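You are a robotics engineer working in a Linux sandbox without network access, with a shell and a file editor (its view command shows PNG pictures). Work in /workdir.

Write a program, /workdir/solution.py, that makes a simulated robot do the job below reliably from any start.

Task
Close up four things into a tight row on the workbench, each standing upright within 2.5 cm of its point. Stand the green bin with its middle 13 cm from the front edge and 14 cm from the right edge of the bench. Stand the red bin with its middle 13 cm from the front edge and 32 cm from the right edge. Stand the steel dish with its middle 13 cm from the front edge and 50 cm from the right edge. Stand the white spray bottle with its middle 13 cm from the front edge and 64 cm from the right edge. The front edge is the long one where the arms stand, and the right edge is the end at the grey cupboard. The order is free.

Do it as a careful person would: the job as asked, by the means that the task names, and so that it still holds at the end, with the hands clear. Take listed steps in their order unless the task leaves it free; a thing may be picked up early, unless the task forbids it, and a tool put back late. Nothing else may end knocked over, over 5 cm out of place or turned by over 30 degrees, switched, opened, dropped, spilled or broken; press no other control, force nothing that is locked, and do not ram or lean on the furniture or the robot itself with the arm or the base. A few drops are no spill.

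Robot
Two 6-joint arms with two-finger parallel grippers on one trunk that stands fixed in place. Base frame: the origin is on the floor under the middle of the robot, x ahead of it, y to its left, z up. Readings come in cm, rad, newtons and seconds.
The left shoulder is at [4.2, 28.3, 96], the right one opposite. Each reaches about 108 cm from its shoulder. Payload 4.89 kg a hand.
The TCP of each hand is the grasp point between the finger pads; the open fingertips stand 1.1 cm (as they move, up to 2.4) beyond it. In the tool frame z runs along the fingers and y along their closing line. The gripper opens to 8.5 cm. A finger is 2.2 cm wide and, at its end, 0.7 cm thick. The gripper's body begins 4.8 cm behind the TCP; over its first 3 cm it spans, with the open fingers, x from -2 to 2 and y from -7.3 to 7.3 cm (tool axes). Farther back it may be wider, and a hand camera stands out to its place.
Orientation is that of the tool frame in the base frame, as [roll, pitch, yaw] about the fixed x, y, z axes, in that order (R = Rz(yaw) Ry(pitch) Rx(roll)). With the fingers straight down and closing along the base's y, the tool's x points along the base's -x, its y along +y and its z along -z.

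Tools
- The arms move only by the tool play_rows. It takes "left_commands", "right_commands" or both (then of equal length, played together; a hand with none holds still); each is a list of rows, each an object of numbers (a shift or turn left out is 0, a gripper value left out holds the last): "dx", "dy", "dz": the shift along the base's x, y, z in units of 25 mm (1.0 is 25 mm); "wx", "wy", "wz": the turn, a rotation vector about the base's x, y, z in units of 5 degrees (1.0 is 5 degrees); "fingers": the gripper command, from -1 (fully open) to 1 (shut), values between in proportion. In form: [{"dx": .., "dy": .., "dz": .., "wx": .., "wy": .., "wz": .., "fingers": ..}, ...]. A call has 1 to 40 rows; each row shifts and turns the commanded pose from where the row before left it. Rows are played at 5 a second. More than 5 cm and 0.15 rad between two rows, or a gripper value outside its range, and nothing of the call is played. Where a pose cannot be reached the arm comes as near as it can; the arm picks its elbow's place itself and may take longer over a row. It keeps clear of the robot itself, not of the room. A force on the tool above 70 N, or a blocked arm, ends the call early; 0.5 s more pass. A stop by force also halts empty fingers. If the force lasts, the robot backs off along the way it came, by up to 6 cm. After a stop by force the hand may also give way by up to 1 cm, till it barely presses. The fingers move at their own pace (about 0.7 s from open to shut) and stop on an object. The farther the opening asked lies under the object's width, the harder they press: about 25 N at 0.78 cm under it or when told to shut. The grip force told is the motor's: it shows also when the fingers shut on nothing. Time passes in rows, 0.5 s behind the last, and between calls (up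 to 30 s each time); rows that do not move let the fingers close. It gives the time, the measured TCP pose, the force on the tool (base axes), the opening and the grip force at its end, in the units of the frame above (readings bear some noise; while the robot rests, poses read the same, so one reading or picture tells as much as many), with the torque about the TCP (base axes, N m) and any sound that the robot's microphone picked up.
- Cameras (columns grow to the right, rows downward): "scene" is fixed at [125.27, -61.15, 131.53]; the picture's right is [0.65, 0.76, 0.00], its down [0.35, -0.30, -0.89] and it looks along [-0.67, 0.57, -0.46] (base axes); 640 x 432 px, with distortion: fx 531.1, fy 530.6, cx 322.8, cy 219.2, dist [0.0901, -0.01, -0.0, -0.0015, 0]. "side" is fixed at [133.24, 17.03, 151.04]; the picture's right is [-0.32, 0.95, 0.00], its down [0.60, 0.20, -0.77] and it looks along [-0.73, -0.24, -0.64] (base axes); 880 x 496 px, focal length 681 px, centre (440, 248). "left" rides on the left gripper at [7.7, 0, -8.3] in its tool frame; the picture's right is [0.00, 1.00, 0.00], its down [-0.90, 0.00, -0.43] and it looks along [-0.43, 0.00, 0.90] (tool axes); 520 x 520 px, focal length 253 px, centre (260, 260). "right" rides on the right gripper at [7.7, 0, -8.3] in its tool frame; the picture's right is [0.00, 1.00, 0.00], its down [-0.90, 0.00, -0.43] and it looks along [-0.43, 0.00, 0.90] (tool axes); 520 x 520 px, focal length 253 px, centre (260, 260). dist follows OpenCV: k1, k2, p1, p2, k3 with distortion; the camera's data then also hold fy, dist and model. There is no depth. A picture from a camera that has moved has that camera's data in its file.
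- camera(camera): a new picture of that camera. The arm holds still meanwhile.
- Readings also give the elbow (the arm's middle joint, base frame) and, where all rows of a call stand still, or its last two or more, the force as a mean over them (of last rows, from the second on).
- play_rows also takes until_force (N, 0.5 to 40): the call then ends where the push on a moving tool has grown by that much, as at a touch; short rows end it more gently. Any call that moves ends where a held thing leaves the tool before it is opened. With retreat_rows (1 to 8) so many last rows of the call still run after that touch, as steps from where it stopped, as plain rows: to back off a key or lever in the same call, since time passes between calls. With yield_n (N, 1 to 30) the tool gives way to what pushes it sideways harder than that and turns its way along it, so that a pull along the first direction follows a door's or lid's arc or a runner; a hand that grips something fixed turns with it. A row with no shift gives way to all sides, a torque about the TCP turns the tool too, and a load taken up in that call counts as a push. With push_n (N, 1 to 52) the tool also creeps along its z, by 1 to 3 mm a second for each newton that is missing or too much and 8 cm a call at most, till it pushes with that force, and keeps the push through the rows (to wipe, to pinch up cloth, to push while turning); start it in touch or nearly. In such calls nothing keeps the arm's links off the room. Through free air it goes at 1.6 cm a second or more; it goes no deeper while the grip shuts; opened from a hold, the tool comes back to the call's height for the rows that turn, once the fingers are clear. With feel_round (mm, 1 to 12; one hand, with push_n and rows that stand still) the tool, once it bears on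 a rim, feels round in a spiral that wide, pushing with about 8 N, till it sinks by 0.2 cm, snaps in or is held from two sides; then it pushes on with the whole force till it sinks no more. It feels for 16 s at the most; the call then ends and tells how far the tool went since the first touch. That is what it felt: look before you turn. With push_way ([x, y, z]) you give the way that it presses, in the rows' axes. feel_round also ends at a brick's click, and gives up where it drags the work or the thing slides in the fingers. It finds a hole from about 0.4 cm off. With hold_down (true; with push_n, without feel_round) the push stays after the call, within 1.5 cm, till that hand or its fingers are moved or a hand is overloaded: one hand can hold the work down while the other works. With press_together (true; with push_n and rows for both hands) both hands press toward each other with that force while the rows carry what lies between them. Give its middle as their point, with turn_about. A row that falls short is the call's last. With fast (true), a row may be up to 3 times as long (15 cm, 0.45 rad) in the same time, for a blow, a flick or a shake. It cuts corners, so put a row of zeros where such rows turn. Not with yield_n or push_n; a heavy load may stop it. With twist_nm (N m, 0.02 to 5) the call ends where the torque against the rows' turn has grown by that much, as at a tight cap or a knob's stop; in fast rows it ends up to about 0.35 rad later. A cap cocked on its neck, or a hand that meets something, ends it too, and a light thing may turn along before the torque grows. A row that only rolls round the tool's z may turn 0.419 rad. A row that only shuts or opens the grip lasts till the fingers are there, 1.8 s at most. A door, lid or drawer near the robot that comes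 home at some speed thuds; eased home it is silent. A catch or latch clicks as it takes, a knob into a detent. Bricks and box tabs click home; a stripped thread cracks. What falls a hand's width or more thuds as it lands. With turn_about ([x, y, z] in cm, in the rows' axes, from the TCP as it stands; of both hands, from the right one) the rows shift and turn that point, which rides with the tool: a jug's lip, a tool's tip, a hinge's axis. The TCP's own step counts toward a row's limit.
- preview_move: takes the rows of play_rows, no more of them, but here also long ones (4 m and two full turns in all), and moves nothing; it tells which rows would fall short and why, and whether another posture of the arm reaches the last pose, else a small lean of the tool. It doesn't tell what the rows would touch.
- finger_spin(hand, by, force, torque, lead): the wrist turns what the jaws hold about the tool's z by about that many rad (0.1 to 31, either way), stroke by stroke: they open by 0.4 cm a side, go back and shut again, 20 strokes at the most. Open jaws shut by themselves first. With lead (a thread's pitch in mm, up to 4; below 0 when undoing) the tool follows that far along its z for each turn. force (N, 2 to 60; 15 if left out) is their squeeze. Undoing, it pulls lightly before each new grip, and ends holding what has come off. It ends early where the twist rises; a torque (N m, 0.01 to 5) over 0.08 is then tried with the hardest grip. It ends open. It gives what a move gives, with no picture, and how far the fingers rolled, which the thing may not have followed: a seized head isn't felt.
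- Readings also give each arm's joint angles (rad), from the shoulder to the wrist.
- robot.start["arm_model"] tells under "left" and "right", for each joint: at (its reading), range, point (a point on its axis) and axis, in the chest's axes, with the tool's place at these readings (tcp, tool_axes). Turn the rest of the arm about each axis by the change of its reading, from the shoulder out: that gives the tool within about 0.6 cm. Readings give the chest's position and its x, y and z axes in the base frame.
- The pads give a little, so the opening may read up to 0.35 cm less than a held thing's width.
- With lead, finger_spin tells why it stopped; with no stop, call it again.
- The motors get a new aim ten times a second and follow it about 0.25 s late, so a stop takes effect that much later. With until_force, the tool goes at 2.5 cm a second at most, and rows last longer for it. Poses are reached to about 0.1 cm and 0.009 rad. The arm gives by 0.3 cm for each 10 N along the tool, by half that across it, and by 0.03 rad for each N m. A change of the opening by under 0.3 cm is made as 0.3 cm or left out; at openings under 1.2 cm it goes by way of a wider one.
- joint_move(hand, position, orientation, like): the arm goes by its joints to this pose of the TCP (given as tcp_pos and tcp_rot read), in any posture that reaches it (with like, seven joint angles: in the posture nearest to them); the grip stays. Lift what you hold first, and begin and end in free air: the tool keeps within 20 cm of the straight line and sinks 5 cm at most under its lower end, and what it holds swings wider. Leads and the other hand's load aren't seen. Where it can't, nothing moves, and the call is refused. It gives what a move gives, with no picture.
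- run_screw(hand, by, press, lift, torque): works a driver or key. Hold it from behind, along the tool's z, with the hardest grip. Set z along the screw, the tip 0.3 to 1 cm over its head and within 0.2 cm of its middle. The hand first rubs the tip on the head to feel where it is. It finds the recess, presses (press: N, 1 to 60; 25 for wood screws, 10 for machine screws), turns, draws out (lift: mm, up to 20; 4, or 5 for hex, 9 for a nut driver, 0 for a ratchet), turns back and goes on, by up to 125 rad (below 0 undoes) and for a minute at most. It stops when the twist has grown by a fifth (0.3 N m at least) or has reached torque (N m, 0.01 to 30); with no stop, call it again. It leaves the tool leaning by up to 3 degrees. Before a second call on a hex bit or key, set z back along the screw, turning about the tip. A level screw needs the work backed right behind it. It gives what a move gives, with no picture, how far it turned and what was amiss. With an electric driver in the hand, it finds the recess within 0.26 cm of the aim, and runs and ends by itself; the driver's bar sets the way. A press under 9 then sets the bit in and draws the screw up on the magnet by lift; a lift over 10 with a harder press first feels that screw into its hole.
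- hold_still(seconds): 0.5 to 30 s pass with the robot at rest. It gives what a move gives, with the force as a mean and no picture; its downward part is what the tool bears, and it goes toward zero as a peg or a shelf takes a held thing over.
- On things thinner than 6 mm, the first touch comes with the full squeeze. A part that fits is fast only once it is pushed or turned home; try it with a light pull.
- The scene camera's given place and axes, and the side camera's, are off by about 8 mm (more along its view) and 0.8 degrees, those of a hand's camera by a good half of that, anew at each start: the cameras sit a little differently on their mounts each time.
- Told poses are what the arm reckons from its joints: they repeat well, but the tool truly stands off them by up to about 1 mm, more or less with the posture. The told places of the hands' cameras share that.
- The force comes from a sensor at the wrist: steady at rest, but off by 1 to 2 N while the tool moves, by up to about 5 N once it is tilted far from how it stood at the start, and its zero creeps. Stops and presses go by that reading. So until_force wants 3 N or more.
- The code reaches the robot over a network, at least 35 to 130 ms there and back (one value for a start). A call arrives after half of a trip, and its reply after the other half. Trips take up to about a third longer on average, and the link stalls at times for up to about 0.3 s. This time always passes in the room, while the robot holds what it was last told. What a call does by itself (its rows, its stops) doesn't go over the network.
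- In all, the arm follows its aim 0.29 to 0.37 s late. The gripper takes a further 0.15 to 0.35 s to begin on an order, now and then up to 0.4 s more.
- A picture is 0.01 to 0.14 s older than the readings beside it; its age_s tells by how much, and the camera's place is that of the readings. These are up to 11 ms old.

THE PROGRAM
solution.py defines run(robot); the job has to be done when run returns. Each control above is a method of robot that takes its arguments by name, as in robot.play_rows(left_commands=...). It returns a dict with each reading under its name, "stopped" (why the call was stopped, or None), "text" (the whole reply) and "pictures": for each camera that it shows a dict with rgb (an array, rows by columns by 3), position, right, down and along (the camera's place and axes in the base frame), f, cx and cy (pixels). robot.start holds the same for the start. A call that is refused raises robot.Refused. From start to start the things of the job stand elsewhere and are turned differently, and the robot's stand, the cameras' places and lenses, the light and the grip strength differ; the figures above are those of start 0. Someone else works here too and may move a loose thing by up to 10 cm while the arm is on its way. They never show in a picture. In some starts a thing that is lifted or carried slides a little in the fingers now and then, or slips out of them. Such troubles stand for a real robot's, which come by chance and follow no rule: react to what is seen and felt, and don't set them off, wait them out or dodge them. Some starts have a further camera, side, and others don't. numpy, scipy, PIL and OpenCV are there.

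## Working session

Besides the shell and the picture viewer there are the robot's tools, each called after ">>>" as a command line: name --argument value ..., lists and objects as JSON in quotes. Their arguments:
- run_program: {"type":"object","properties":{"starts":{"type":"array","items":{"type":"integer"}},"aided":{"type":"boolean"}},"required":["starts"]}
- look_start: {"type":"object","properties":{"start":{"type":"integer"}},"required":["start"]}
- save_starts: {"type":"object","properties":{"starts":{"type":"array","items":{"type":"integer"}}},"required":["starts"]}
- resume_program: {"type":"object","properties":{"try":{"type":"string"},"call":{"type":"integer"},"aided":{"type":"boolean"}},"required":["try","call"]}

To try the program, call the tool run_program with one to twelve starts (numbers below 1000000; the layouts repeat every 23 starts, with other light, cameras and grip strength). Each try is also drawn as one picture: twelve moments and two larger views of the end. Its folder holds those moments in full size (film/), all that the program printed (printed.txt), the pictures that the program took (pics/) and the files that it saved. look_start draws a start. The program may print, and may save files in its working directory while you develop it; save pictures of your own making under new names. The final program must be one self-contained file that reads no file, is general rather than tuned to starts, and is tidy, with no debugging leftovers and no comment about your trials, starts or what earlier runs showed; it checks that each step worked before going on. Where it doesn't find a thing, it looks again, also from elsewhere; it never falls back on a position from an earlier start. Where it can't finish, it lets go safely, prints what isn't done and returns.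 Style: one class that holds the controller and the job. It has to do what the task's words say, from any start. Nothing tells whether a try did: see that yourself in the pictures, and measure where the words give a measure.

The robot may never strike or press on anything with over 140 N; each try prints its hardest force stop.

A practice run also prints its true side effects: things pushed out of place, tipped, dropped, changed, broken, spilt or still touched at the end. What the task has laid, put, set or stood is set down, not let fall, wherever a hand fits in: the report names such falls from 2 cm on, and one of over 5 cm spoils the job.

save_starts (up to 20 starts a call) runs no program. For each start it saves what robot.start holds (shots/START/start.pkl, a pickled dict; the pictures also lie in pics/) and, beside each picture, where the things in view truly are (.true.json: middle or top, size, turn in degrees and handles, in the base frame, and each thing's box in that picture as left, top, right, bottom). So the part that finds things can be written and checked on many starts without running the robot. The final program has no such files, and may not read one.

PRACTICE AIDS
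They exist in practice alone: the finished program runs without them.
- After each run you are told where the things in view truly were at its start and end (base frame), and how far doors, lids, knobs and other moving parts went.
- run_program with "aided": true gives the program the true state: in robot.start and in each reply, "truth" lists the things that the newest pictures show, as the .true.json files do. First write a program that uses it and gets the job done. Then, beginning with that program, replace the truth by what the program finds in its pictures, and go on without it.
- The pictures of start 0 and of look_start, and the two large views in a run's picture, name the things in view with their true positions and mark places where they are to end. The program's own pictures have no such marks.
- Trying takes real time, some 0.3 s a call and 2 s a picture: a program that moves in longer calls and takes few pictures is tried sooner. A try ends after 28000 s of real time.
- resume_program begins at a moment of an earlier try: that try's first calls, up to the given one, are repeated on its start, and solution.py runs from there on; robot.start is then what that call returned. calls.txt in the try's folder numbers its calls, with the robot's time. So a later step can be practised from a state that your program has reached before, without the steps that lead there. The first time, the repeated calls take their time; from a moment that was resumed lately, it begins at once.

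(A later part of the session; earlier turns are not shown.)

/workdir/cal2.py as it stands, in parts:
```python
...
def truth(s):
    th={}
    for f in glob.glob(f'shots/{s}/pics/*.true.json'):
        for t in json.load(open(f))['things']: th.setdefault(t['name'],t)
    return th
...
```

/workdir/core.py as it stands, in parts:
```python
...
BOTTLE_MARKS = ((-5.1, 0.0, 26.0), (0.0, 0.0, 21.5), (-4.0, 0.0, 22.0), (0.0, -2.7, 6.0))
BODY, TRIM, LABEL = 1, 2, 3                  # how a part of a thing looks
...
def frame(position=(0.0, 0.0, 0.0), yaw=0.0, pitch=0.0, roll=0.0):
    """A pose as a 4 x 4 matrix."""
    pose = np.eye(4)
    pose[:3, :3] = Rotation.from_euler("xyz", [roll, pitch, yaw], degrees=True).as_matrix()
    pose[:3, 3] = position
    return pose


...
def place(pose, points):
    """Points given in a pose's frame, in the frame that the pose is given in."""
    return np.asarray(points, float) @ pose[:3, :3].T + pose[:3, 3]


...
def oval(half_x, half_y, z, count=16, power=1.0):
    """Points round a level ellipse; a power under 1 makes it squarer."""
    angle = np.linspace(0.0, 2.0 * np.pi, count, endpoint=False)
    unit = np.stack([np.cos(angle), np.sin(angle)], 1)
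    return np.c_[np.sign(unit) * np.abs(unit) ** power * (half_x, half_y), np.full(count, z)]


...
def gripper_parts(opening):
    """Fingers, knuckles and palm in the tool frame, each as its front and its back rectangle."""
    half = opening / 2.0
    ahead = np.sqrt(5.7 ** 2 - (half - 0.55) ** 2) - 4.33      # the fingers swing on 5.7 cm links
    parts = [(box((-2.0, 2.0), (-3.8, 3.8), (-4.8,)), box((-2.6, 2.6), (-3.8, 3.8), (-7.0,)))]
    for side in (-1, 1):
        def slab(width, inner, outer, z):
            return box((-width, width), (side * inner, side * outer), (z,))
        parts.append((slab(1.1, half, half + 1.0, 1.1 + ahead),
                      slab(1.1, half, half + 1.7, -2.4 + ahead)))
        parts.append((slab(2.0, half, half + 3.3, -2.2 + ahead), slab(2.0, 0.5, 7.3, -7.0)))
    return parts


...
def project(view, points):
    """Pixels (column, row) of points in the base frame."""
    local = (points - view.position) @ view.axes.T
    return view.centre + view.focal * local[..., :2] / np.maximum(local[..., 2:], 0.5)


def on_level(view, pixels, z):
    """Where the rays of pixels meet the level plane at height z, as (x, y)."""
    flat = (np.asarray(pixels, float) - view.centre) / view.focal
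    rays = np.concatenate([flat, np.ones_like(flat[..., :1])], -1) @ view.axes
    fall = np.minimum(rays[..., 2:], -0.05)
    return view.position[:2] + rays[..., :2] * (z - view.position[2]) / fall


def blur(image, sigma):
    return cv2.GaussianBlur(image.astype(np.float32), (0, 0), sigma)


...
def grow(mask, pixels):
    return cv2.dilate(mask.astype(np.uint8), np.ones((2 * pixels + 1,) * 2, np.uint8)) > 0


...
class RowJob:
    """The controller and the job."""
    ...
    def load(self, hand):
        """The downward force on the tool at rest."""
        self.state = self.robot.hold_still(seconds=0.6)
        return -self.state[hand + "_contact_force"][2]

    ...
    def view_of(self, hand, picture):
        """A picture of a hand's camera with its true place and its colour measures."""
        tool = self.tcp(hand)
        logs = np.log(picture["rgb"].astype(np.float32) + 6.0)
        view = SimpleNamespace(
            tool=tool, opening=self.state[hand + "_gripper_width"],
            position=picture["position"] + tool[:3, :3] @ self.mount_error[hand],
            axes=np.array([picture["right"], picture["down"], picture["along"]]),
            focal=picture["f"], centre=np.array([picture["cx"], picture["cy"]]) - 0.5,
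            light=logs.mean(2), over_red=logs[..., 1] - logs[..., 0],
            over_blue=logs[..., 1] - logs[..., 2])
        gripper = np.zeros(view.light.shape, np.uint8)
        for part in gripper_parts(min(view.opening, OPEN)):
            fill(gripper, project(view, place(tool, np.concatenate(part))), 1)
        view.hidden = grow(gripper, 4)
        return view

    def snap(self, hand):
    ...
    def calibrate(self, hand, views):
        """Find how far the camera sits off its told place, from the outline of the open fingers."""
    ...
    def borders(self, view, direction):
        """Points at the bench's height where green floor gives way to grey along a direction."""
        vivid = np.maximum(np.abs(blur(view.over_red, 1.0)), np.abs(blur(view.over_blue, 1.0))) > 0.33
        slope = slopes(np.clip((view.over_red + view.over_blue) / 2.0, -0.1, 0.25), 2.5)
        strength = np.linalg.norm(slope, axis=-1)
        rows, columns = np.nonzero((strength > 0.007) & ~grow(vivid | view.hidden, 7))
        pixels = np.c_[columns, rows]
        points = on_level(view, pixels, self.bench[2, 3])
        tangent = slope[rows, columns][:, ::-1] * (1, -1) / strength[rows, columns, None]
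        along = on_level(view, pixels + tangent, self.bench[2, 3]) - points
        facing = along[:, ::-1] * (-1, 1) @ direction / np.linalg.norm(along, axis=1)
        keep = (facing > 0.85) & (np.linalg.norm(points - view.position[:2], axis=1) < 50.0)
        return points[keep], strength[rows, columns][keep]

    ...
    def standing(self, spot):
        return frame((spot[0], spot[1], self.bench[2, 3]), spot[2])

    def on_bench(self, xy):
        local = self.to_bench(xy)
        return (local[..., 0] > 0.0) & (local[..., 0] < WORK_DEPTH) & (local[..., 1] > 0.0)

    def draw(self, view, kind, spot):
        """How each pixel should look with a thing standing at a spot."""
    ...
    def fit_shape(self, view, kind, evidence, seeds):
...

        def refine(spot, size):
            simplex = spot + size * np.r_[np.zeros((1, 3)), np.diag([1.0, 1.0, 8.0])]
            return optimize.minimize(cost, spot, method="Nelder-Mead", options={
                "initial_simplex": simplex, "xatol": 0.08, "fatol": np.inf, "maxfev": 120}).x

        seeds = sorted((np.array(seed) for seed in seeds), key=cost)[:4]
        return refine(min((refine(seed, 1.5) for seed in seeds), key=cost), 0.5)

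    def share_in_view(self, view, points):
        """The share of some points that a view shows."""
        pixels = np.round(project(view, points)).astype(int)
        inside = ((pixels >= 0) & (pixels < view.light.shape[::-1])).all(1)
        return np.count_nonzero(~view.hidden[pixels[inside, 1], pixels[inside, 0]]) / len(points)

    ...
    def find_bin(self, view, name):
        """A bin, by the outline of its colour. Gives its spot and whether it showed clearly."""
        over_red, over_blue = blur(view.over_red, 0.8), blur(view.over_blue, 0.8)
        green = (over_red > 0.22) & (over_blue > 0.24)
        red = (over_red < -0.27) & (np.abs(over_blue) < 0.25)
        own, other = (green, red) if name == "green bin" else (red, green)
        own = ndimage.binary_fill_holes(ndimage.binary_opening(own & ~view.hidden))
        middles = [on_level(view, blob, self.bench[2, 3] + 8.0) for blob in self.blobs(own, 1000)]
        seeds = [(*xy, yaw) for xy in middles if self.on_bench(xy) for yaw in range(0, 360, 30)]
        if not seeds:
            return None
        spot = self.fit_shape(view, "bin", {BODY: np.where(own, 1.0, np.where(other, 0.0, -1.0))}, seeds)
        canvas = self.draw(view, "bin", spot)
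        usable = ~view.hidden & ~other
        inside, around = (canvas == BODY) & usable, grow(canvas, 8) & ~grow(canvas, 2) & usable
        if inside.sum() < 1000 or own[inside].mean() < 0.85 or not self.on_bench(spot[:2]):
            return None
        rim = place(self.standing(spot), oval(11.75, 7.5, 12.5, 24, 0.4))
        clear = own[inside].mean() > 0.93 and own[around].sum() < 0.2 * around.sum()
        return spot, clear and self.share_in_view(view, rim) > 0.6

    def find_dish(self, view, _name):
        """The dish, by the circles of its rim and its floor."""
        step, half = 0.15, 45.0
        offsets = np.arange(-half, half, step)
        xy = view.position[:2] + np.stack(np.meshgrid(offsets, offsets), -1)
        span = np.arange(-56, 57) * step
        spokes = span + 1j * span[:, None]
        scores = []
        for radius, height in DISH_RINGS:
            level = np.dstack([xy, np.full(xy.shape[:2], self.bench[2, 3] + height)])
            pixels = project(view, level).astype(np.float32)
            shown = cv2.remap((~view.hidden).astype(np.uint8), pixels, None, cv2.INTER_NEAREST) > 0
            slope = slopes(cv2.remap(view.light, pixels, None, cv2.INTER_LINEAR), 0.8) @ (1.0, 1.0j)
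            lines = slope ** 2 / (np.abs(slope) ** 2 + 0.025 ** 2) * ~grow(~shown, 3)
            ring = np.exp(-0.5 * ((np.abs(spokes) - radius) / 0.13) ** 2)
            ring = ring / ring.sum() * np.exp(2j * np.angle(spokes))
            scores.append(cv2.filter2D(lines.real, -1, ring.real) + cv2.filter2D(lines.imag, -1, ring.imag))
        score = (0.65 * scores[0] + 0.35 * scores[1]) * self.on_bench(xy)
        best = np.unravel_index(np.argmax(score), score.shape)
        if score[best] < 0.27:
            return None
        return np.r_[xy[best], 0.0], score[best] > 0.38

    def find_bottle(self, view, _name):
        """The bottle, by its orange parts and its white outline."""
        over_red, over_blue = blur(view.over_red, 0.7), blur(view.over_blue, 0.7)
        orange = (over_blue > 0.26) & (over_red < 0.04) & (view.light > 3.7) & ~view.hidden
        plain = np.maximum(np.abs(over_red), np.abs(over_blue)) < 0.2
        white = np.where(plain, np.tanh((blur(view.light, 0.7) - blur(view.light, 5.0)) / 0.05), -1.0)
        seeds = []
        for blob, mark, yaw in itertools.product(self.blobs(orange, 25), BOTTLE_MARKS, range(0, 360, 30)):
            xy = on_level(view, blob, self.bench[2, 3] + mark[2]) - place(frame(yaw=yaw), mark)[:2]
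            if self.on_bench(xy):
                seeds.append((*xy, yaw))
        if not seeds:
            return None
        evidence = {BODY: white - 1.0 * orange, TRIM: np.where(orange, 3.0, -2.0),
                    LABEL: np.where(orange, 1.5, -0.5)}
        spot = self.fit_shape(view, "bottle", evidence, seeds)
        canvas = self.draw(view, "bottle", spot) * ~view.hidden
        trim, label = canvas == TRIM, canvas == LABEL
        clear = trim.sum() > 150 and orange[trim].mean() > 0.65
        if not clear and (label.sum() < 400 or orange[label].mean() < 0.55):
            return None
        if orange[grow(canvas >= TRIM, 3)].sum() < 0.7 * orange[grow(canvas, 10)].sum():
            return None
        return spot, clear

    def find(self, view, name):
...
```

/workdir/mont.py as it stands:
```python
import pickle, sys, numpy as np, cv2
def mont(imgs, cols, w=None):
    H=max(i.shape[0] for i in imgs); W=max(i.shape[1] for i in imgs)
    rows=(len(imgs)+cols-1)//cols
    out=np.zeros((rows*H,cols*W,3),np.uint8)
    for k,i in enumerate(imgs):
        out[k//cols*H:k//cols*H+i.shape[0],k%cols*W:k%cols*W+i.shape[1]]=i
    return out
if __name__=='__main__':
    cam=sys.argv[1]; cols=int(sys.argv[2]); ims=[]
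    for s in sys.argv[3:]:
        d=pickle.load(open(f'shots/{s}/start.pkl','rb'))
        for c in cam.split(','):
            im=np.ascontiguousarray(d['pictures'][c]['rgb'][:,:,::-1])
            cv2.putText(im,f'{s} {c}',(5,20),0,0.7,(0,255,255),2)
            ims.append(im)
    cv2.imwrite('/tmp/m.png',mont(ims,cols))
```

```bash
        """Bring the open fingers round the thing; False if it is no longer there."""
        hand, hover = plan.hand, plan.held[0] @ plan.back
        self.use(hand)
        self.set_opening(hand, plan.opening)
        if not (self.travel(hand, hover) and self.still_there(name, plan)):
            return False
        if self.move(hand, [plan.held[0]], 5.0, until_force=5.0) and self.still_there(name, plan):
            return True
        self.move(hand, [hover], 8.0)
        return False

    def carry(self, name, plan):
        """Grip, lift, carry and set down; False if the thing was not held all the way."""
        hand, up = plan.hand, frame((0.0, 0.0, LIFT))
        empty = self.load(hand)
        self.in_hand = plan
        self.set_opening(hand, 0.0)
        held = self.move(hand, [up @ plan.held[0]], 4.0) and self.load(hand) - empty > 0.4
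        held = held and self.move(hand, [up @ pose for pose in plan.held[1:]], 8.0)
        self.let_go(held or not self.state["stopped"])
        if held:
            self.spots[name] = plan.end
        return held

    def let_go(self, lower=True):
        """Set down what is held, by touch, open the fingers and draw the hand back."""
        plan = self.in_hand
        if lower:
            rest = self.tcp(plan.hand)
            rest[2, 3] = plan.held[0][2, 3] - 0.3
            self.move(plan.hand, [rest], 3.0, until_force=7.0)
        self.set_opening(plan.hand, plan.opening)
        self.in_hand = None
        self.move(plan.hand, [self.tcp(plan.hand) @ plan.back], 8.0)

    def shift(self, name, share):
        """One try at taking a thing home; False if there is no free way for it now."""
        plan = self.plan(name, share) if name in self.spots else None
        if plan is None and name in self.spots:
            return False
        self.tries[name] += 1
        if not self.locate(name, plan and plan.hand):
            self.tries[name] += 2
            return True
        for _ in range(3):
            plan = self.plan(name, share) if self.miss(name) > SETTLED else None
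            if plan is None:
                break
            if self.reach_for(name, plan):
                self.carry(name, plan)
                self.locate(name, plan.hand)
                break
            if not self.locate(name, plan.hand):
                break
        return True

    # ------------------------------------------------------------------ the job

    def close_up(self):
        """Move things until a fresh look at the whole row finds each at its point."""
        checked = False
        while True:
            astray = [name for name in THINGS if self.miss(name) > SETTLED and self.tries[name] < MAX_TRIES]
            if any(self.shift(name, share) for share in (1.0, 0.6) for name in astray):
                checked = False
            elif checked:
                return
            else:
                for name in THINGS:
                    if name in self.spots:
                        self.locate(name)
                checked = True

    def run(self):
        try:
            self.find_bench()
            self.sweep(THINGS)
            self.refit_bench()
            self.close_up()
        except (RuntimeError, self.robot.Refused) as trouble:
            print("stopped:", trouble)
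            if self.in_hand:
                self.let_go()
        for hand in HANDS:
            self.park(hand)
        for name in THINGS:
            if name not in self.spots:
                print(f"not done: the {name} was not found standing on the bench")
            else:
                verdict = "done" if self.miss(name) <= TOLERANCE else "not done"
                print(f"{verdict}: the {name} stands {self.miss(name):.1f} cm from its point")


def run(robot):
    RowJob(robot).run()
E
cat > dev.py <<'E'


# ---- development wrapper
import pickle, time as _t
class Dev(RowJob):
    def __init__(s, robot):
        s.log = []; s.truth = {}
        super().__init__(robot)
    def play(s, hand, rows, **g):
        ok = super().play(hand, rows, **g)
        st = s.state
        if not ok or g or 'fingers' in (rows[0] if rows else {}) or s.in_hand:
            print(f"  t={st['time']} {hand} rows={len(rows)} {g} pos={st[hand+'_tcp_pos']} F={st[hand+'_contact_force']} T={st[hand+'_ft_torque']} w={st[hand+'_gripper_width']} g={st[hand+'_grasp_force']} stop={st['stopped']}", [(k, v) for k, v in st.items() if 'sound' in k or 'hear' in k])
        return ok
    def load(s, hand):
        f = super().load(hand); print('  load', f, s.state[hand+'_ft_torque']); return f
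    def snap(s, hand):
        r = s.robot.camera(camera=hand)
        s.truth = {t['name']: t for t in r.get('truth') or []}
        s.log.append(dict(hand=hand, pic=r['pictures'][hand], truth=s.truth, state={k: v for k, v in s.state.items() if k not in ('pictures', 'truth')},
                          bench=s.bench.copy(), mount=dict(s.mount_error), spots=dict(s.spots)))
        v = s.view_of(hand, r['pictures'][hand]); v.k = len(s.log)-1
        return v
    def take_stock(s, view):
        seen = super().take_stock(view)
        N = {'green bin': 'green parts bin', 'red bin': 'red parts bin', 'steel dish': 'steel parts dish', 'spray bottle': 'cleaner spray'}
        out = []
        for n in THINGS:
            if n in seen:
                t = s.truth.get(N[n])
                out.append(f"{n[:5]} {np.round(s.spots[n],1)}" + (f" err {np.round(s.spots[n][:2]-t['centre'][:2],1)}" if t else ''))
        print(f"view {view.k} {s.log[view.k]['hand']} t={s.state['time']}:", '; '.join(out))
        return seen
    def reach_for(s, name, plan):
        e = Rotation.from_matrix(plan.held[0][:3,:3] @ FINGERS_DOWN[:3,:3].T).as_euler('xyz', degrees=True)
        print(f"PLAN {name} {plan.hand} score={plan.score:.1f} open={plan.opening} at {np.round(plan.held[0][:3,3],1)} rpy {np.round(e)} -> {np.round(plan.held[-1][:3,3],1)} end {np.round(plan.end,1)}")
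        return super().reach_for(name, plan)
    def refit_bench(s):
        super().refit_bench(); print('BENCH', np.round(s.bench[:3,3],2), round(s.bench_yaw(),2), {h: np.round(e,2).tolist() for h, e in s.mount_error.items()})

def run(robot):
    job = Dev(robot)
    try:
        job.run()
    finally:
        for e in job.log:
            e['pic'] = dict(e['pic']); e['pic']['rgb'] = cv2.imencode('.png', e['pic']['rgb'])[1]
        pickle.dump(dict(log=job.log, start={k: v for k, v in robot.start.items() if k != 'pictures'}), open('log.pkl', 'wb'))
        print('cpu', _t.process_time())
E
cat > off0.py <<'E'
import pickle, sys, time, numpy as np, cv2
from types import SimpleNamespace
import core
from cal2 import truth
N = {'green bin': 'green parts bin', 'red bin': 'red parts bin', 'steel dish': 'steel parts dish', 'spray bottle': 'cleaner spray'}
E={n:[] for n in N}
for s in map(int,sys.argv[1:]):
    d=pickle.load(open(f'shots/{s}/start.pkl','rb')); T=truth(s); b=T['workbench']['centre']; fr=b[0]-35.75; ri=b[1]-145.25
    j=core.RowJob(SimpleNamespace(start=d))
    for h in core.HANDS: j.calibrate(h,[j.view_of(h,d['pictures'][h])])
    V={h:j.view_of(h,d['pictures'][h]) for h in core.HANDS}
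    ok=j.fit_front_edge(list(V.values())); e=j.right_edge(V['right'])
    print(s,'front',ok,round(j.bench[0,3]-fr,2),round(j.bench_yaw(),2),'right',None if e is None else round(j.from_bench(0,e)[1]-ri,2))
    j.bench=core.frame((fr,ri,78))
    for h in core.HANDS:
        o=[]
        for n in N:
            t=time.time(); r={'bin':j.find_bin,'dish':j.find_dish,'bottle':j.find_bottle}[core.THINGS[n][0]](V[h],n)
            if r is not None:
                er=np.r_[r[0][:2]-T[N[n]]['centre'][:2],core.wrap(r[0][2])]
                o.append(f"{n[:5]} {'C' if r[1] else 'r'} {np.round(er,1)} {time.time()-t:.1f}s")
                if r[1]: E[n].append(er)
        print('    ',h,'; '.join(o))
for n in N:
    if E[n]: print(n,len(E[n]),np.mean(E[n],0).round(2),np.std(E[n],0).round(2),np.abs(E[n]).max(0).round(2))
E
python3 off0.py $(seq 0 15)
```

```text
0 front True -0.69 -0.13 right None
     left red b r [-4.2 -3.8 87.6] 0.1s; steel C [-0.2  0.1  0. ] 0.1s
     right green r [0.1 0.1 0.4] 0.1s; red b r [ -3.3   2.8 -99.1] 0.1s
1 front True -0.25 0.54 right -0.16
     left green r [ 0.4 -0.4 -0.4] 0.1s; red b C [ 0.2 -0.   0.2] 0.1s; steel C [ 0.3 -0.2  0. ] 0.1s; spray C [-16.5 -23.1 137.1] 0.2s
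     right green C [-0.2 -0.2  0.1] 0.1s; red b r [-0.  -0.5  0.7] 0.1s; steel r [ -3.6 -50.5   0. ] 0.1s
2 front True -1.16 -0.01 right 0.09
     left red b r [-0.6  0.3  0.8] 0.1s; steel C [-0.2 -0.2  0. ] 0.1s; spray r [0.6 0.3 1.7] 0.2s
     right green C [-0.4  0.3 -0.4] 0.1s; red b r [-4.5 -3.4 89.6] 0.1s; steel r [ -5.1 -43.4   0. ] 0.1s
3 front True -1.19 0.7 right -0.04
     left red b r [-4.5 -4.  90. ] 0.1s; steel C [-0.2  0.1  0. ] 0.1s; spray r [0.7 0.4 1.7] 0.2s
     right green C [-0.2 -0.   0.1] 0.1s; red b r [-0.2 -0.4  1.4] 0.1s; steel r [-0.1 -0.4  0. ] 0.1s
4 front True -0.97 0.32 right 0.11
     left green r [0.2 1.6 5.9] 0.1s; red b C [-0.1  0.7 -0.3] 0.1s; steel C [0.  0.3 0. ] 0.1s; spray C [-13.6 -13.1 125.2] 0.1s
     right green C [-0.3  0.1 -0.3] 0.1s; red b r [-3.5  1.8 90. ] 0.1s
5 front True -1.24 -0.76 right None
     left red b r [-0.4  0.3 -0.3] 0.1s; steel C [0.3 0.1 0. ] 0.1s; spray C [ 0.4  0.1 -1.4] 0.2s
     right green C [ 0.2 -0.1 -0.1] 0.1s; red b r [  -0.    -0.3 -179.7] 0.1s
6 front True -1.0 -0.01 right None
     left green r [-0.4 -0.1 -3.7] 0.1s; red b r [-3.9 -3.6 97.5] 0.1s; steel C [-0.4  0.2  0. ] 0.1s; spray r [0.6 0.8 1.6] 0.1s
     right green C [-0.1 -0.4 -0.7] 0.1s; red b C [-0.4 -0.7 -0.1] 0.1s; steel r [-12.  -29.1   0. ] 0.1s
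7 front True -0.28 0.38 right -0.29
     left green r [-0.3  0.4 -0.2] 0.1s; red b C [-0.1  0.3 -0.1] 0.1s; steel C [0.  0.1 0. ] 0.1s; spray C [-11.5  -6.7  47.6] 0.2s
     right green C [-0.3 -0.2  0.7] 0.1s; red b r [-0.4 -0.5  1. ] 0.1s; steel r [-10.2 -37.5   0. ] 0.1s
8 front True -0.75 0.06 right None
     left red b r [-0.5  0.3 -0.3] 0.1s; steel C [-0.3  0.2  0. ] 0.1s; spray C [0.8 0.5 3.5] 0.2s
     right green r [-0.   0.  -2.2] 0.1s; red b C [-0.  -0.4  0. ] 0.1s; steel r [-13.5 -23.9   0. ] 0.1s
9 front True -0.67 0.22 right 0.07
     left green r [3.1 9.6 0. ] 0.0s; red b r [-0.5  0.1  0.1] 0.1s; steel C [-0.3 -0.1  0. ] 0.1s; spray r [0.5 0.  2.8] 0.2s
     right green C [-0.2 -0.1  0. ] 0.1s; red b r [ -0.3  -2.5 -27.5] 0.1s
10 front True -0.48 0.24 right 0.26
     left red b r [  0.2   0.  179.6] 0.1s; steel C [-0.1  0.1  0. ] 0.1s
     right green C [-0.3  0.3  0.1] 0.1s; red b r [  -0.6   -0.3 -179.2] 0.1s
11 front True -0.55 0.92 right -0.16
     left green r [  2.6   1.3 141.8] 0.1s; red b C [-2.7 -3.6 97.1] 0.1s; steel C [-0.4 -0.2  0. ] 0.1s; spray C [ 0.2  0.  -0.3] 0.2s
     right green C [ 0.1 -0.4  1. ] 0.1s; red b r [ -1.4  -4.6 139.6] 0.1s; steel r [ 18.  -52.8   0. ] 0.1s
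12 front True -0.55 -0.64 right None
     left red b r [-0.4 -0.1 -0.2] 0.1s; steel C [ 0.2 -0.1  0. ] 0.1s; spray C [0.3 0.1 0.4] 0.2s
     right green C [-0.2 -0.4 -0.1] 0.1s; red b r [  -3.2    2.1 -100.5] 0.1s
13 front True -1.04 0.75 right 0.68
     left green r [ 1.1  5.3 30.6] 0.1s; red b r [-2.4  0.4  1.1] 0.1s; steel C [-0.4 -0.2  0. ] 0.1s; spray C [0.5 0.3 1.9] 0.2s
     right green C [0.2 0.1 0.2] 0.1s; red b r [ 0.2  0.8 -1.9] 0.1s; steel r [ 19.2 -58.1   0. ] 0.1s
14 front True -1.27 0.22 right None
     left green r [ 1.4  7.  42.6] 0.1s; red b r [ -3.4  -3.6 101.1] 0.1s; steel C [-0.1 -0.2  0. ] 0.1s
     right green C [ 0.5 -0.2 -0.2] 0.1s; red b C [ 0.  -0.6 -0.2] 0.1s; steel r [ -4.6 -27.3   0. ] 0.1s
15 front True -0.24 -0.3 right -0.08
     left red b r [ 0.2 -0.1 -0.6] 0.1s; steel C [-0.1  0.1  0. ] 0.1s; spray r [0.5 0.4 3. ] 0.2s
     right green r [ -2.7   3.8 -92.1] 0.1s; red b r [ -1.1  -1.4 171.4] 0.1s; steel r [ 24.6 -56.7   0. ] 0.1s
green bin 13 [-0.09 -0.08  0.03] [0.25 0.23 0.41] [0.47 0.42 0.97]
red bin 7 [-0.44 -0.62 13.82] [ 0.94  1.32 34.02] [ 2.72  3.64 97.14]
steel dish 16 [-0.12  0.02  0.  ] [0.24 0.17 0.  ] [0.43 0.35 0.  ]
spray bottle 8 [-4.93 -5.23 39.25] [ 7.06  8.14 55.26] [ 16.52  23.05 137.14]
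```

```bash
cd /workdir; cat > viz.py <<'E'
import numpy as np, cv2, core
def overlay(j,view,rgb,name,spot,im=None):
    if im is None:
        im=np.ascontiguousarray(rgb[:,:,::-1]).copy()
        cv2.drawContours(im,cv2.findContours(view.hidden.astype(np.uint8),cv2.RETR_LIST,cv2.CHAIN_APPROX_NONE)[0],-1,(255,0,255),1)
    if spot is None: return im
    kind=core.THINGS[name][0]
    if kind=='dish':
        for r,h in core.DISH_RINGS:
            cv2.polylines(im,[core.project(view,core.place(j.standing(spot),core.oval(r,r,h,40))).round().astype(np.int32)],True,(0,255,255),1)
    else:
        c=j.draw(view,kind,spot)
        for k,col in ((1,(0,255,255)),(2,(255,0,0)),(3,(255,255,0))):
            cv2.drawContours(im,cv2.findContours((c==k).astype(np.uint8),cv2.RETR_LIST,cv2.CHAIN_APPROX_NONE)[0],-1,col,1)
    return im
E
cat > v0.py <<'E'
import pickle, sys, numpy as np, cv2, core
from types import SimpleNamespace
from cal2 import truth
from viz import overlay
from mont import mont
ims=[]
for a in sys.argv[1:]:
    s,h,n=a.split(','); n=[k for k in core.THINGS if k.startswith(n)][0]
    d=pickle.load(open(f'shots/{s}/start.pkl','rb')); T=truth(s); b=T['workbench']['centre']
    j=core.RowJob(SimpleNamespace(start=d)); j.calibrate(h,[j.view_of(h,d['pictures'][h])]); v=j.view_of(h,d['pictures'][h]); j.bench=core.frame((b[0]-35.75,b[1]-145.25,78))
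    r={'bin':j.find_bin,'dish':j.find_dish,'bottle':j.find_bottle}[core.THINGS[n][0]](v,n)
    ims.append(overlay(j,v,d['pictures'][h]['rgb'],n,r and r[0]))
cv2.imwrite('/tmp/m1.png',mont(ims,3))
E
python3 v0.py 11,left,red 4,right,red 7,left,spray 4,left,spray 8,left,spray 7,right,steel
```

```text
(no output)
```

View /tmp/m1.png

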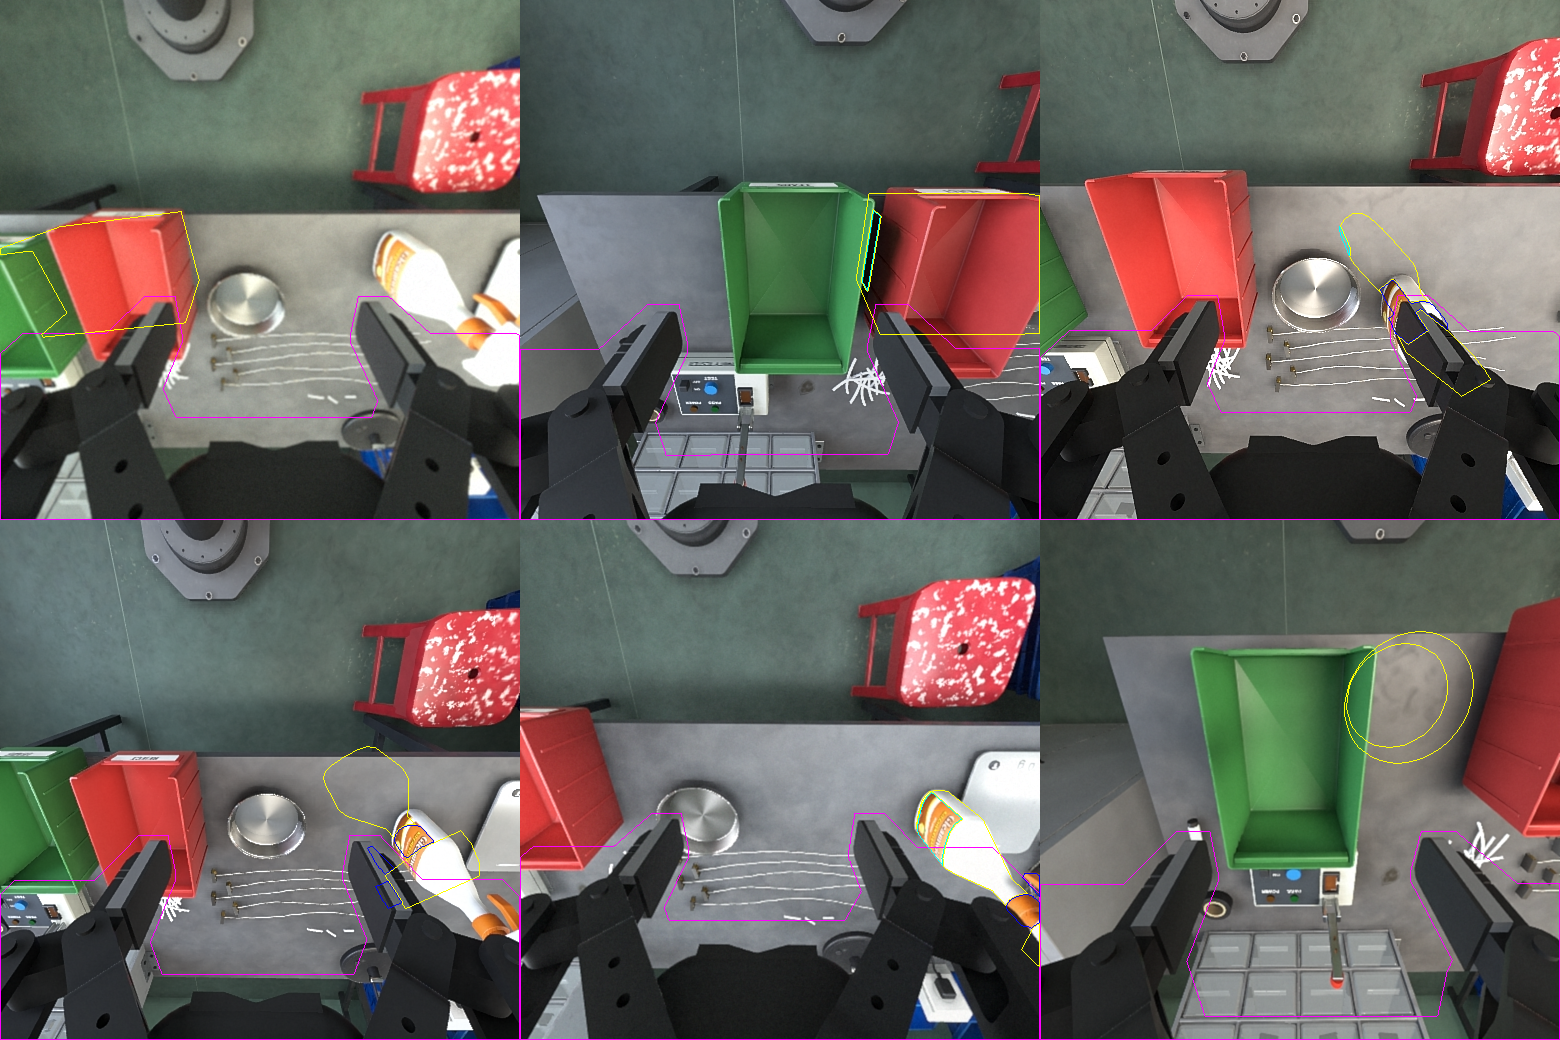

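```bash
cd /workdir; python3 - <<'E'
s=open('core.py').read()
def rep(a,b):
    global s
    assert s.count(a)==1,(s.count(a),a)
    s=s.replace(a,b)
rep("""        parts.append((slab(1.1, half, half + 1.0, 1.1 + ahead),
                      slab(1.1, half, half + 1.7, -2.4 + ahead)))
        parts.append((slab(2.0, half, half + 3.3, -2.2 + ahead), slab(2.0, 0.5, 7.3, -7.0)))
""","""        parts += [
            (slab(1.1, half, half + 0.9, 1.1 + ahead), slab(1.1, half, half + 1.7, -2.4 + ahead)),
            (slab(2.0, half, half + 1.4, -2.6 + ahead), slab(2.0, 0.5, 3.0, -7.0)),
            (slab(1.2, half, half + 3.2, -3.0 + ahead), slab(1.2, 3.0, 7.3, -7.0)),
        ]
""")
rep("""        def refine(spot, size):
            simplex = spot + size * np.r_[np.zeros((1, 3)), np.diag([1.0, 1.0, 8.0])]
            return optimize.minimize(cost, spot, method="Nelder-Mead", options={
                "initial_simplex": simplex, "xatol": 0.08, "fatol": np.inf, "maxfev": 120}).x

        seeds = sorted((np.array(seed) for seed in seeds), key=cost)[:4]
        return refine(min((refine(seed, 1.5) for seed in seeds), key=cost), 0.5)
""","""        def refine(spot, size):
            simplex = spot + size * np.r_[np.zeros((1, 3)), np.diag([1.0, 1.0, 8.0])]
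            return optimize.minimize(cost, spot, method="Nelder-Mead", options={
                "initial_simplex": simplex, "xatol": 0.08, "fatol": np.inf, "maxfev": 60}).x

        spots = [np.array(seed) for seed in seeds]
        for count, size in ((12, 2.0), (3, 0.8), (1, 0.3)):
            spots = [refine(spot, size) for spot in sorted(spots, key=cost)[:count]]
        return spots[0]
""")
rep("np.where(other, 0.0, -1.0))}","np.where(other, -0.3, -1.0))}")
rep("""        clear = own[inside].mean() > 0.93 and own[around].sum() < 0.2 * around.sum()
""","""        clear = own[(canvas == BODY) & ~view.hidden].mean() > 0.88 and own[around].sum() < 0.15 * around.sum()
""")
rep("""        scores = []
        for radius""","""        usable = ~view.hidden & ~view.vivid
        scores = []
        for radius""")
rep("cv2.remap((~view.hidden).astype(np.uint8), pixels","cv2.remap(usable.astype(np.uint8), pixels")
rep("""        vivid = np.maximum(np.abs(blur(view.over_red, 1.0)), np.abs(blur(view.over_blue, 1.0))) > 0.33
""","")
rep("~grow(vivid | view.hidden, 7)","~grow(view.vivid | view.hidden, 7)")
rep("""        view.hidden = grow(gripper, 4)
""","""        view.hidden = grow(gripper, 4)
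        view.vivid = np.maximum(np.abs(blur(view.over_red, 1.0)), np.abs(blur(view.over_blue, 1.0))) > 0.33
""")
rep("""        best = np.unravel_index(np.argmax(score), score.shape)
""","""        best = np.unravel_index(np.argmax(score), score.shape)
        self.dbg = (round(float(scores[0][best]), 2), round(float(scores[1][best]), 2))
""")
rep("""        white = np.where(plain, np.tanh((blur(view.light, 0.7) - blur(view.light, 5.0)) / 0.05), -1.0)
""","""        pixels = np.argwhere(plain & ~view.hidden)[:, ::-1]
        top = pixels[self.on_bench(on_level(view, pixels, self.bench[2, 3]))]
        if len(top) < 500:
            return None
        light = blur(view.light, 0.7)
        bright = plain & (light > np.median(light[top[:, 1], top[:, 0]]) + 0.04)
        white = np.tanh((light - blur(light, 5.0)) / 0.05) * plain - 0.6 * ~bright - 0.6 * ~plain
""")
rep("""        evidence = {BODY: white - 1.0 * orange, TRIM: np.where(orange, 3.0, -2.0),
                    LABEL: np.where(orange, 1.5, -0.5)}
""","""        evidence = {BODY: white, TRIM: np.where(orange, 2.5, -2.0), LABEL: np.where(orange, 2.0, -0.5)}
""")
rep("""        trim, label = canvas == TRIM, canvas == LABEL
        clear = trim.sum() > 150 and orange[trim].mean() > 0.65
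        if not clear and (label.sum() < 400 or orange[label].mean() < 0.55):
            return None
        if orange[grow(canvas >= TRIM, 3)].sum() < 0.7 * orange[grow(canvas, 10)].sum():
            return None
        return spot, clear
""","""        body, trim, label = (canvas == look for look in (BODY, TRIM, LABEL))
        explained = orange[grow(trim | label, 3)].sum() / max(1, orange[grow(canvas, 10)].sum())
        self.dbg = [round(float(v), 2) for v in (body.sum(), bright[body].mean() if body.any() else 0, explained, trim.sum(), orange[trim].mean() if trim.any() else 0, label.sum(), orange[label].mean() if label.any() else 0)]
        if body.sum() < 300 or bright[body].mean() < 0.6 or explained < 0.75:
            return None
        head = place(self.standing(spot), np.linspace(BOTTLE_MARKS[0], (2.0, 0.0, 26.0), 8))
        if trim.sum() > 150 and orange[trim].mean() > 0.65:
            return spot, self.share_in_view(view, head) > 0.7
        return (spot, False) if label.sum() > 300 and orange[label].mean() > 0.55 else None
""")
open('core.py','w').write(s)
s=open('off0.py').read()
rep("""{time.time()-t:.1f}s")""","""{getattr(j,'dbg','') if n[0]=='s' else ''}")""")
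rep("""    print(s,'front',ok""","""    if 0: print(s,'front',ok""")
rep("""        print('    ',h,'; '.join(o))""","""        print(s,h[0],'; '.join(o))""")
rep("""                o.append(""","""                if n[0]=='s' or (r[1] and np.abs(er[:2]).max()>0.7) or np.abs(er[:2]).max()>3: o.append(""")
open('off0.py','w').write(s)
E
time python3 off0.py $(seq 0 19)
```

```text
0 l steel C [-0.2  0.1  0. ] (0.77, 0.45)
0 r 
1 l steel C [ 0.3 -0.2  0. ] (0.65, 0.47); spray r [0.9 0.5 3.8] [579.0, 0.91, 1.0, 0.0, 0.0, 2811.0, 0.77]
1 r 
2 l green r [  9.  -12.1  -0.3] ; steel C [-0.2 -0.2  0. ] (0.63, 0.47); spray r [0.6 0.3 1.3] [4377.0, 0.98, 1.0, 0.0, 0.0, 2132.0, 0.78]
2 r 
3 l steel C [-0.2  0.1  0. ] (0.65, 0.29); spray r [0.6 0.4 2.2] [3558.0, 0.99, 1.0, 0.0, 0.0, 1962.0, 0.62]
3 r steel r [-0.1 -0.4  0. ] (0.47, 0.17)
4 l red b C [-0.1  0.7 -0.3] ; steel C [0.  0.3 0. ] (0.72, 0.5); spray r [1.  1.2 2.5] [3385.0, 0.99, 1.0, 613.0, 0.86, 1341.0, 0.7]
4 r 
5 l steel C [0.3 0.1 0. ] (0.71, 0.65); spray r [ 0.4 -0.  -2.5] [8601.0, 0.99, 1.0, 3691.0, 0.86, 1684.0, 0.38]
5 r 
6 l steel C [-0.4  0.2  0. ] (0.65, 0.43); spray r [0.6 0.8 2. ] [1897.0, 0.93, 1.0, 0.0, 0.0, 2787.0, 0.73]
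6 r red b C [-0.3 -0.8 -0.1] ; steel r [-0.4 -1.2  0. ] (0.37, 0.31)
7 l steel C [0.  0.1 0. ] (0.7, 0.51); spray r [0.7 0.4 2.5] [386.0, 0.69, 1.0, 0.0, 0.0, 590.0, 0.69]
7 r 
8 l steel C [-0.3  0.2  0. ] (0.51, 0.41); spray r [0.9 0.6 2.4] [3997.0, 0.97, 1.0, 691.0, 0.87, 1655.0, 0.68]
8 r steel r [0.1 0.1 0. ] (0.35, 0.19)
9 l green r [ 8.3 -9.3 90.6] ; steel C [-0.3 -0.1  0. ] (0.73, 0.42); spray r [0.5 0.  2.9] [1917.0, 0.99, 1.0, 178.0, 0.97, 809.0, 0.56]
9 r 
10 l steel C [-0.1  0.1  0. ] (0.5, 0.39)
10 r 
11 l green r [ 2.6 -3.6  0.4] ; steel C [-0.4 -0.2  0. ] (0.68, 0.33); spray r [ 0.2  0.  -0. ] [5820.0, 0.99, 1.0, 1605.0, 0.79, 1591.0, 0.55]
11 r 
12 l steel C [ 0.2 -0.1  0. ] (0.67, 0.7); spray r [0.3 0.1 1.1] [9005.0, 0.91, 1.0, 3754.0, 0.86, 608.0, 0.34]
12 r 
13 l red b C [ -0.7   0.3 179. ] ; steel C [-0.4 -0.2  0. ] (0.55, 0.35); spray r [ 0.4  0.2 -1. ] [4577.0, 0.99, 1.0, 1383.0, 0.82, 1643.0, 0.64]
13 r red b r [ 0.6  5.7 -4.3] 
14 l steel C [-0.1 -0.2  0. ] (0.69, 0.45); spray r [0.7 0.4 4.3] [1493.0, 0.99, 1.0, 78.0, 0.82, 493.0, 0.58]
14 r 
15 l steel C [-0.1  0.1  0. ] (0.64, 0.58); spray r [0.4 0.3 1.6] [2656.0, 0.99, 1.0, 879.0, 0.86, 1279.0, 0.72]
15 r red b r [  12.7   12.5 -179.1] ; steel r [ 24.6 -54.    0. ] (0.43, 0.03)
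16 l steel C [-0.3 -0.3  0. ] (0.74, 0.49)
16 r 
17 l green r [ 2.5 -8.7  0. ] ; steel C [-0.2 -0.3  0. ] (0.7, 0.53); spray C [0.2 0.1 1.2] [6346.0, 0.98, 1.0, 1629.0, 0.83, 1463.0, 0.67]
17 r 
18 l green r [ 4.6 -6.1 -0.6] ; steel C [ 0.1 -0.2  0. ] (0.67, 0.54); spray r [0.8 0.2 1.4] [3801.0, 0.98, 1.0, 236.0, 0.94, 1649.0, 0.8]
18 r 
19 l steel C [-0.3  0.3  0. ] (0.58, 0.36); spray r [1.  0.1 3. ] [698.0, 0.89, 1.0, 0.0, 0.0, 742.0, 0.7]
19 r 
green bin 18 [-0.09 -0.08 -0.02] [0.23 0.19 0.62] [0.46 0.42 2.17]
red bin 12 [-0.15 -0.11  0.09] [  0.23   0.39 103.5 ] [  0.72   0.75 179.57]
steel dish 20 [-0.13 -0.01  0.  ] [0.22 0.19 0.  ] [0.43 0.35 0.  ]
spray bottle 1 [0.16 0.07 1.2 ] [0. 0. 0.] [0.16 0.07 1.2 ]
real	0m36.529s
user	0m39.636s
sys	0m1.518s
```

```bash
cd /workdir; python3 - <<'E'
s=open('core.py').read()
s=s.replace("        if score[best] < 0.27:\n","        if score[best] < 0.27 or scores[1][best] < 0.12:\n")
open('core.py','w').write(s)
E
cat > build.sh <<'E'
cat core.py dev.py > solution.py; python3 -c "import solution"
E
sh build.sh
```

```text
(no output)
```

>>> run_program --starts '[0]' --aided true

```text
start 0: the program ran to its end; ended at 763 s after 379 calls; force stops 0; side effects: none; picture: runs/004_start0/film.png
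truly, at the start (base frame, cm): green parts bin middle [75.9, -35.1, 84.2], turned -90.0 degrees; workbench middle [95.8, 89.2, 39.0], turned -90.0 degrees; red parts bin middle [69.5, -8.2, 84.2], turned -90.0 degrees; steel parts dish middle [77.3, 15.5, 80.1], turned -8.0 degrees; cleaner spray middle [80.9, 29.9, 91.5], turned 0.0 degrees; cleaner spray trigger middle [77.2, 29.9, 100.5], turned to -0.0 degrees (shut 0.0, open 20.0); lead wire middle [87.9, 32.4, 78.2]; thermostat middle [88.5, 9.1, 78.9], turned 2.0 degrees; thermostat middle [92.3, 12.4, 78.9], turned 7.0 degrees; lead wire middle [90.9, 35.7, 78.2]; lead wire middle [94.5, 31.7, 78.2]
truly, at the end (base frame, cm): green parts bin middle [75.9, -35.1, 84.2], turned -90.0 degrees; workbench middle [95.8, 89.2, 39.0], turned -90.0 degrees; red parts bin middle [72.5, -15.9, 84.3], turned -90.0 degrees; steel parts dish middle [77.3, 15.5, 80.1], turned -8.0 degrees; cleaner spray middle [80.9, 29.9, 91.5], turned 0.0 degrees; cleaner spray trigger middle [77.2, 29.9, 100.5], turned to -0.0 degrees (shut 0.0, open 20.0)
truly, parts that move: cleaner spray trigger turns from 0 (shut) to 20 (open) degrees: -0 at the start, -0 to -0 on the way, -0 at the end; tester power switch slides from 0 (shut) to 18 (open) mm: 0 at the start, 0 to 0 on the way, 0 at the end; test key slides from 0 (shut) to 4 (open) mm: -0 at the start, -0 to -0 on the way, -0 at the end; probe arm turns from -3 (shut) to 100 (open) degrees: 100 at the start, 100 to 100 on the way, 100 at the end; top third small parts cabinet drawer slides from 0 (shut) to 125 (open) mm: 0 at the start, 0 to 0 on the way, 0 at the end; top second small parts cabinet drawer slides from 0 (shut) to 125 (open) mm: 0 at the start, 0 to 0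 on the way, 0 at the end
0.03] w=4.54 g=0.0 stop=None []
view 122 left t=684.4: steel [77.3 15.5  0. ] err [-0.  0.]
  t=688.4 left rows=8 {'until_force': 5.0} pos=[71.11, 19.13, 81.86] F=[0.0, 0.1, 1.5] T=[0.03, 0.06, 0.03] w=4.54 g=0.1 stop=None []
view 123 left t=688.4: 
  t=697.0 left rows=1 {} pos=[78.91, 15.61, 113.44] F=[0.0, 0.4, 0.5] T=[-0.05, 0.03, 0.03] w=8.53 g=0.1 stop=None []
view 124 left t=697.0: steel [77.4 15.5  0. ] err [0.1 0. ]; spray [81.2 30.1  0.2] err [0.3 0.2]
PLAN steel dish left score=2.5 open=4.5 at [71.2 19.1 81.8] rpy [-11.   0.  60.] -> [68.6  6.2 81.8] end [74.8  2.5 59.9]
  t=699.5 left rows=1 {} pos=[78.91, 15.61, 113.43] F=[-0.1, 0.3, 0.7] T=[-0.04, 0.01, 0.03] w=4.54 g=0.1 stop=None []
view 125 left t=704.4: steel [77.3 15.5  0. ] err [-0. -0.]
  t=708.4 left rows=8 {'until_force': 5.0} pos=[71.18, 19.09, 81.88] F=[-0.1, 0.2, 1.8] T=[0.0, 0.07, 0.0] w=4.54 g=0.0 stop=None []
view 126 left t=708.4: 
  t=717.2 left rows=1 {} pos=[79.01, 15.48, 113.62] F=[-0.1, 0.8, 0.9] T=[-0.1, 0.01, 0.0] w=8.53 g=0.2 stop=None []
view 127 left t=717.2: steel [77.4 15.6  0. ] err [0.1 0.1]; spray [81.2 30.1  0.1] err [0.3 0.2]
PLAN steel dish left score=2.5 open=4.5 at [71.2 19.2 81.8] rpy [-11.   0.  60.] -> [68.6  6.2 81.8] end [74.8  2.6 59.9]
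  t=720.1 left rows=1 {} pos=[79.01, 15.48, 113.62] F=[0.2, 0.9, 1.0] T=[-0.11, 0.05, 0.0] w=4.54 g=0.1 stop=None []
view 128 left t=724.9: steel [77.2 15.5  0. ] err [-0.1  0. ]
  t=728.8 left rows=8 {'until_force': 5.0} pos=[71.21, 19.2, 81.89] F=[0.3, 0.4, 1.7] T=[-0.01, 0.13, 0.02] w=4.54 g=0.2 stop=None []
view 129 left t=728.8: 
  t=737.5 left rows=1 {} pos=[79.01, 15.54, 113.57] F=[0.0, 0.5, 1.2] T=[-0.07, 0.02, 0.0] w=8.53 g=0.1 stop=None []
view 130 left t=737.5: steel [77.4 15.6  0. ] err [0.1 0.1]; spray [81.3 30.1 -0.2] err [0.4 0.2]
view 131 right t=745.2: green [ 75.8 -35.   -0.4] err [-0.1  0.1]; red b [ 72.5 -16.   -0.1] err [-0.  -0.1]
view 132 right t=748.4: green [ 75.7 -35.   -0.5] err [-0.2  0.1]; red b [ 72.3 -16.   -1. ] err [-0.2 -0.1]; steel [77.7 15.6  0. ] err [0.4 0.1]
view 133 left t=756.4: steel [77.4 15.5  0. ] err [0.1 0. ]; spray [81.2 30.1  0.5] err [0.3 0.2]
view 134 left t=758.9: steel [77.2 15.4  0. ] err [-0.1 -0.1]; spray [81.2 30.   1.5] err [0.3 0.1]
not done: the green bin stands 7.6 cm from its point
not done: the red bin stands 8.1 cm from its point
not done: the steel dish stands 21.9 cm from its point
not done: the spray bottle stands 23.5 cm from its point
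cpu 90.151730694
```

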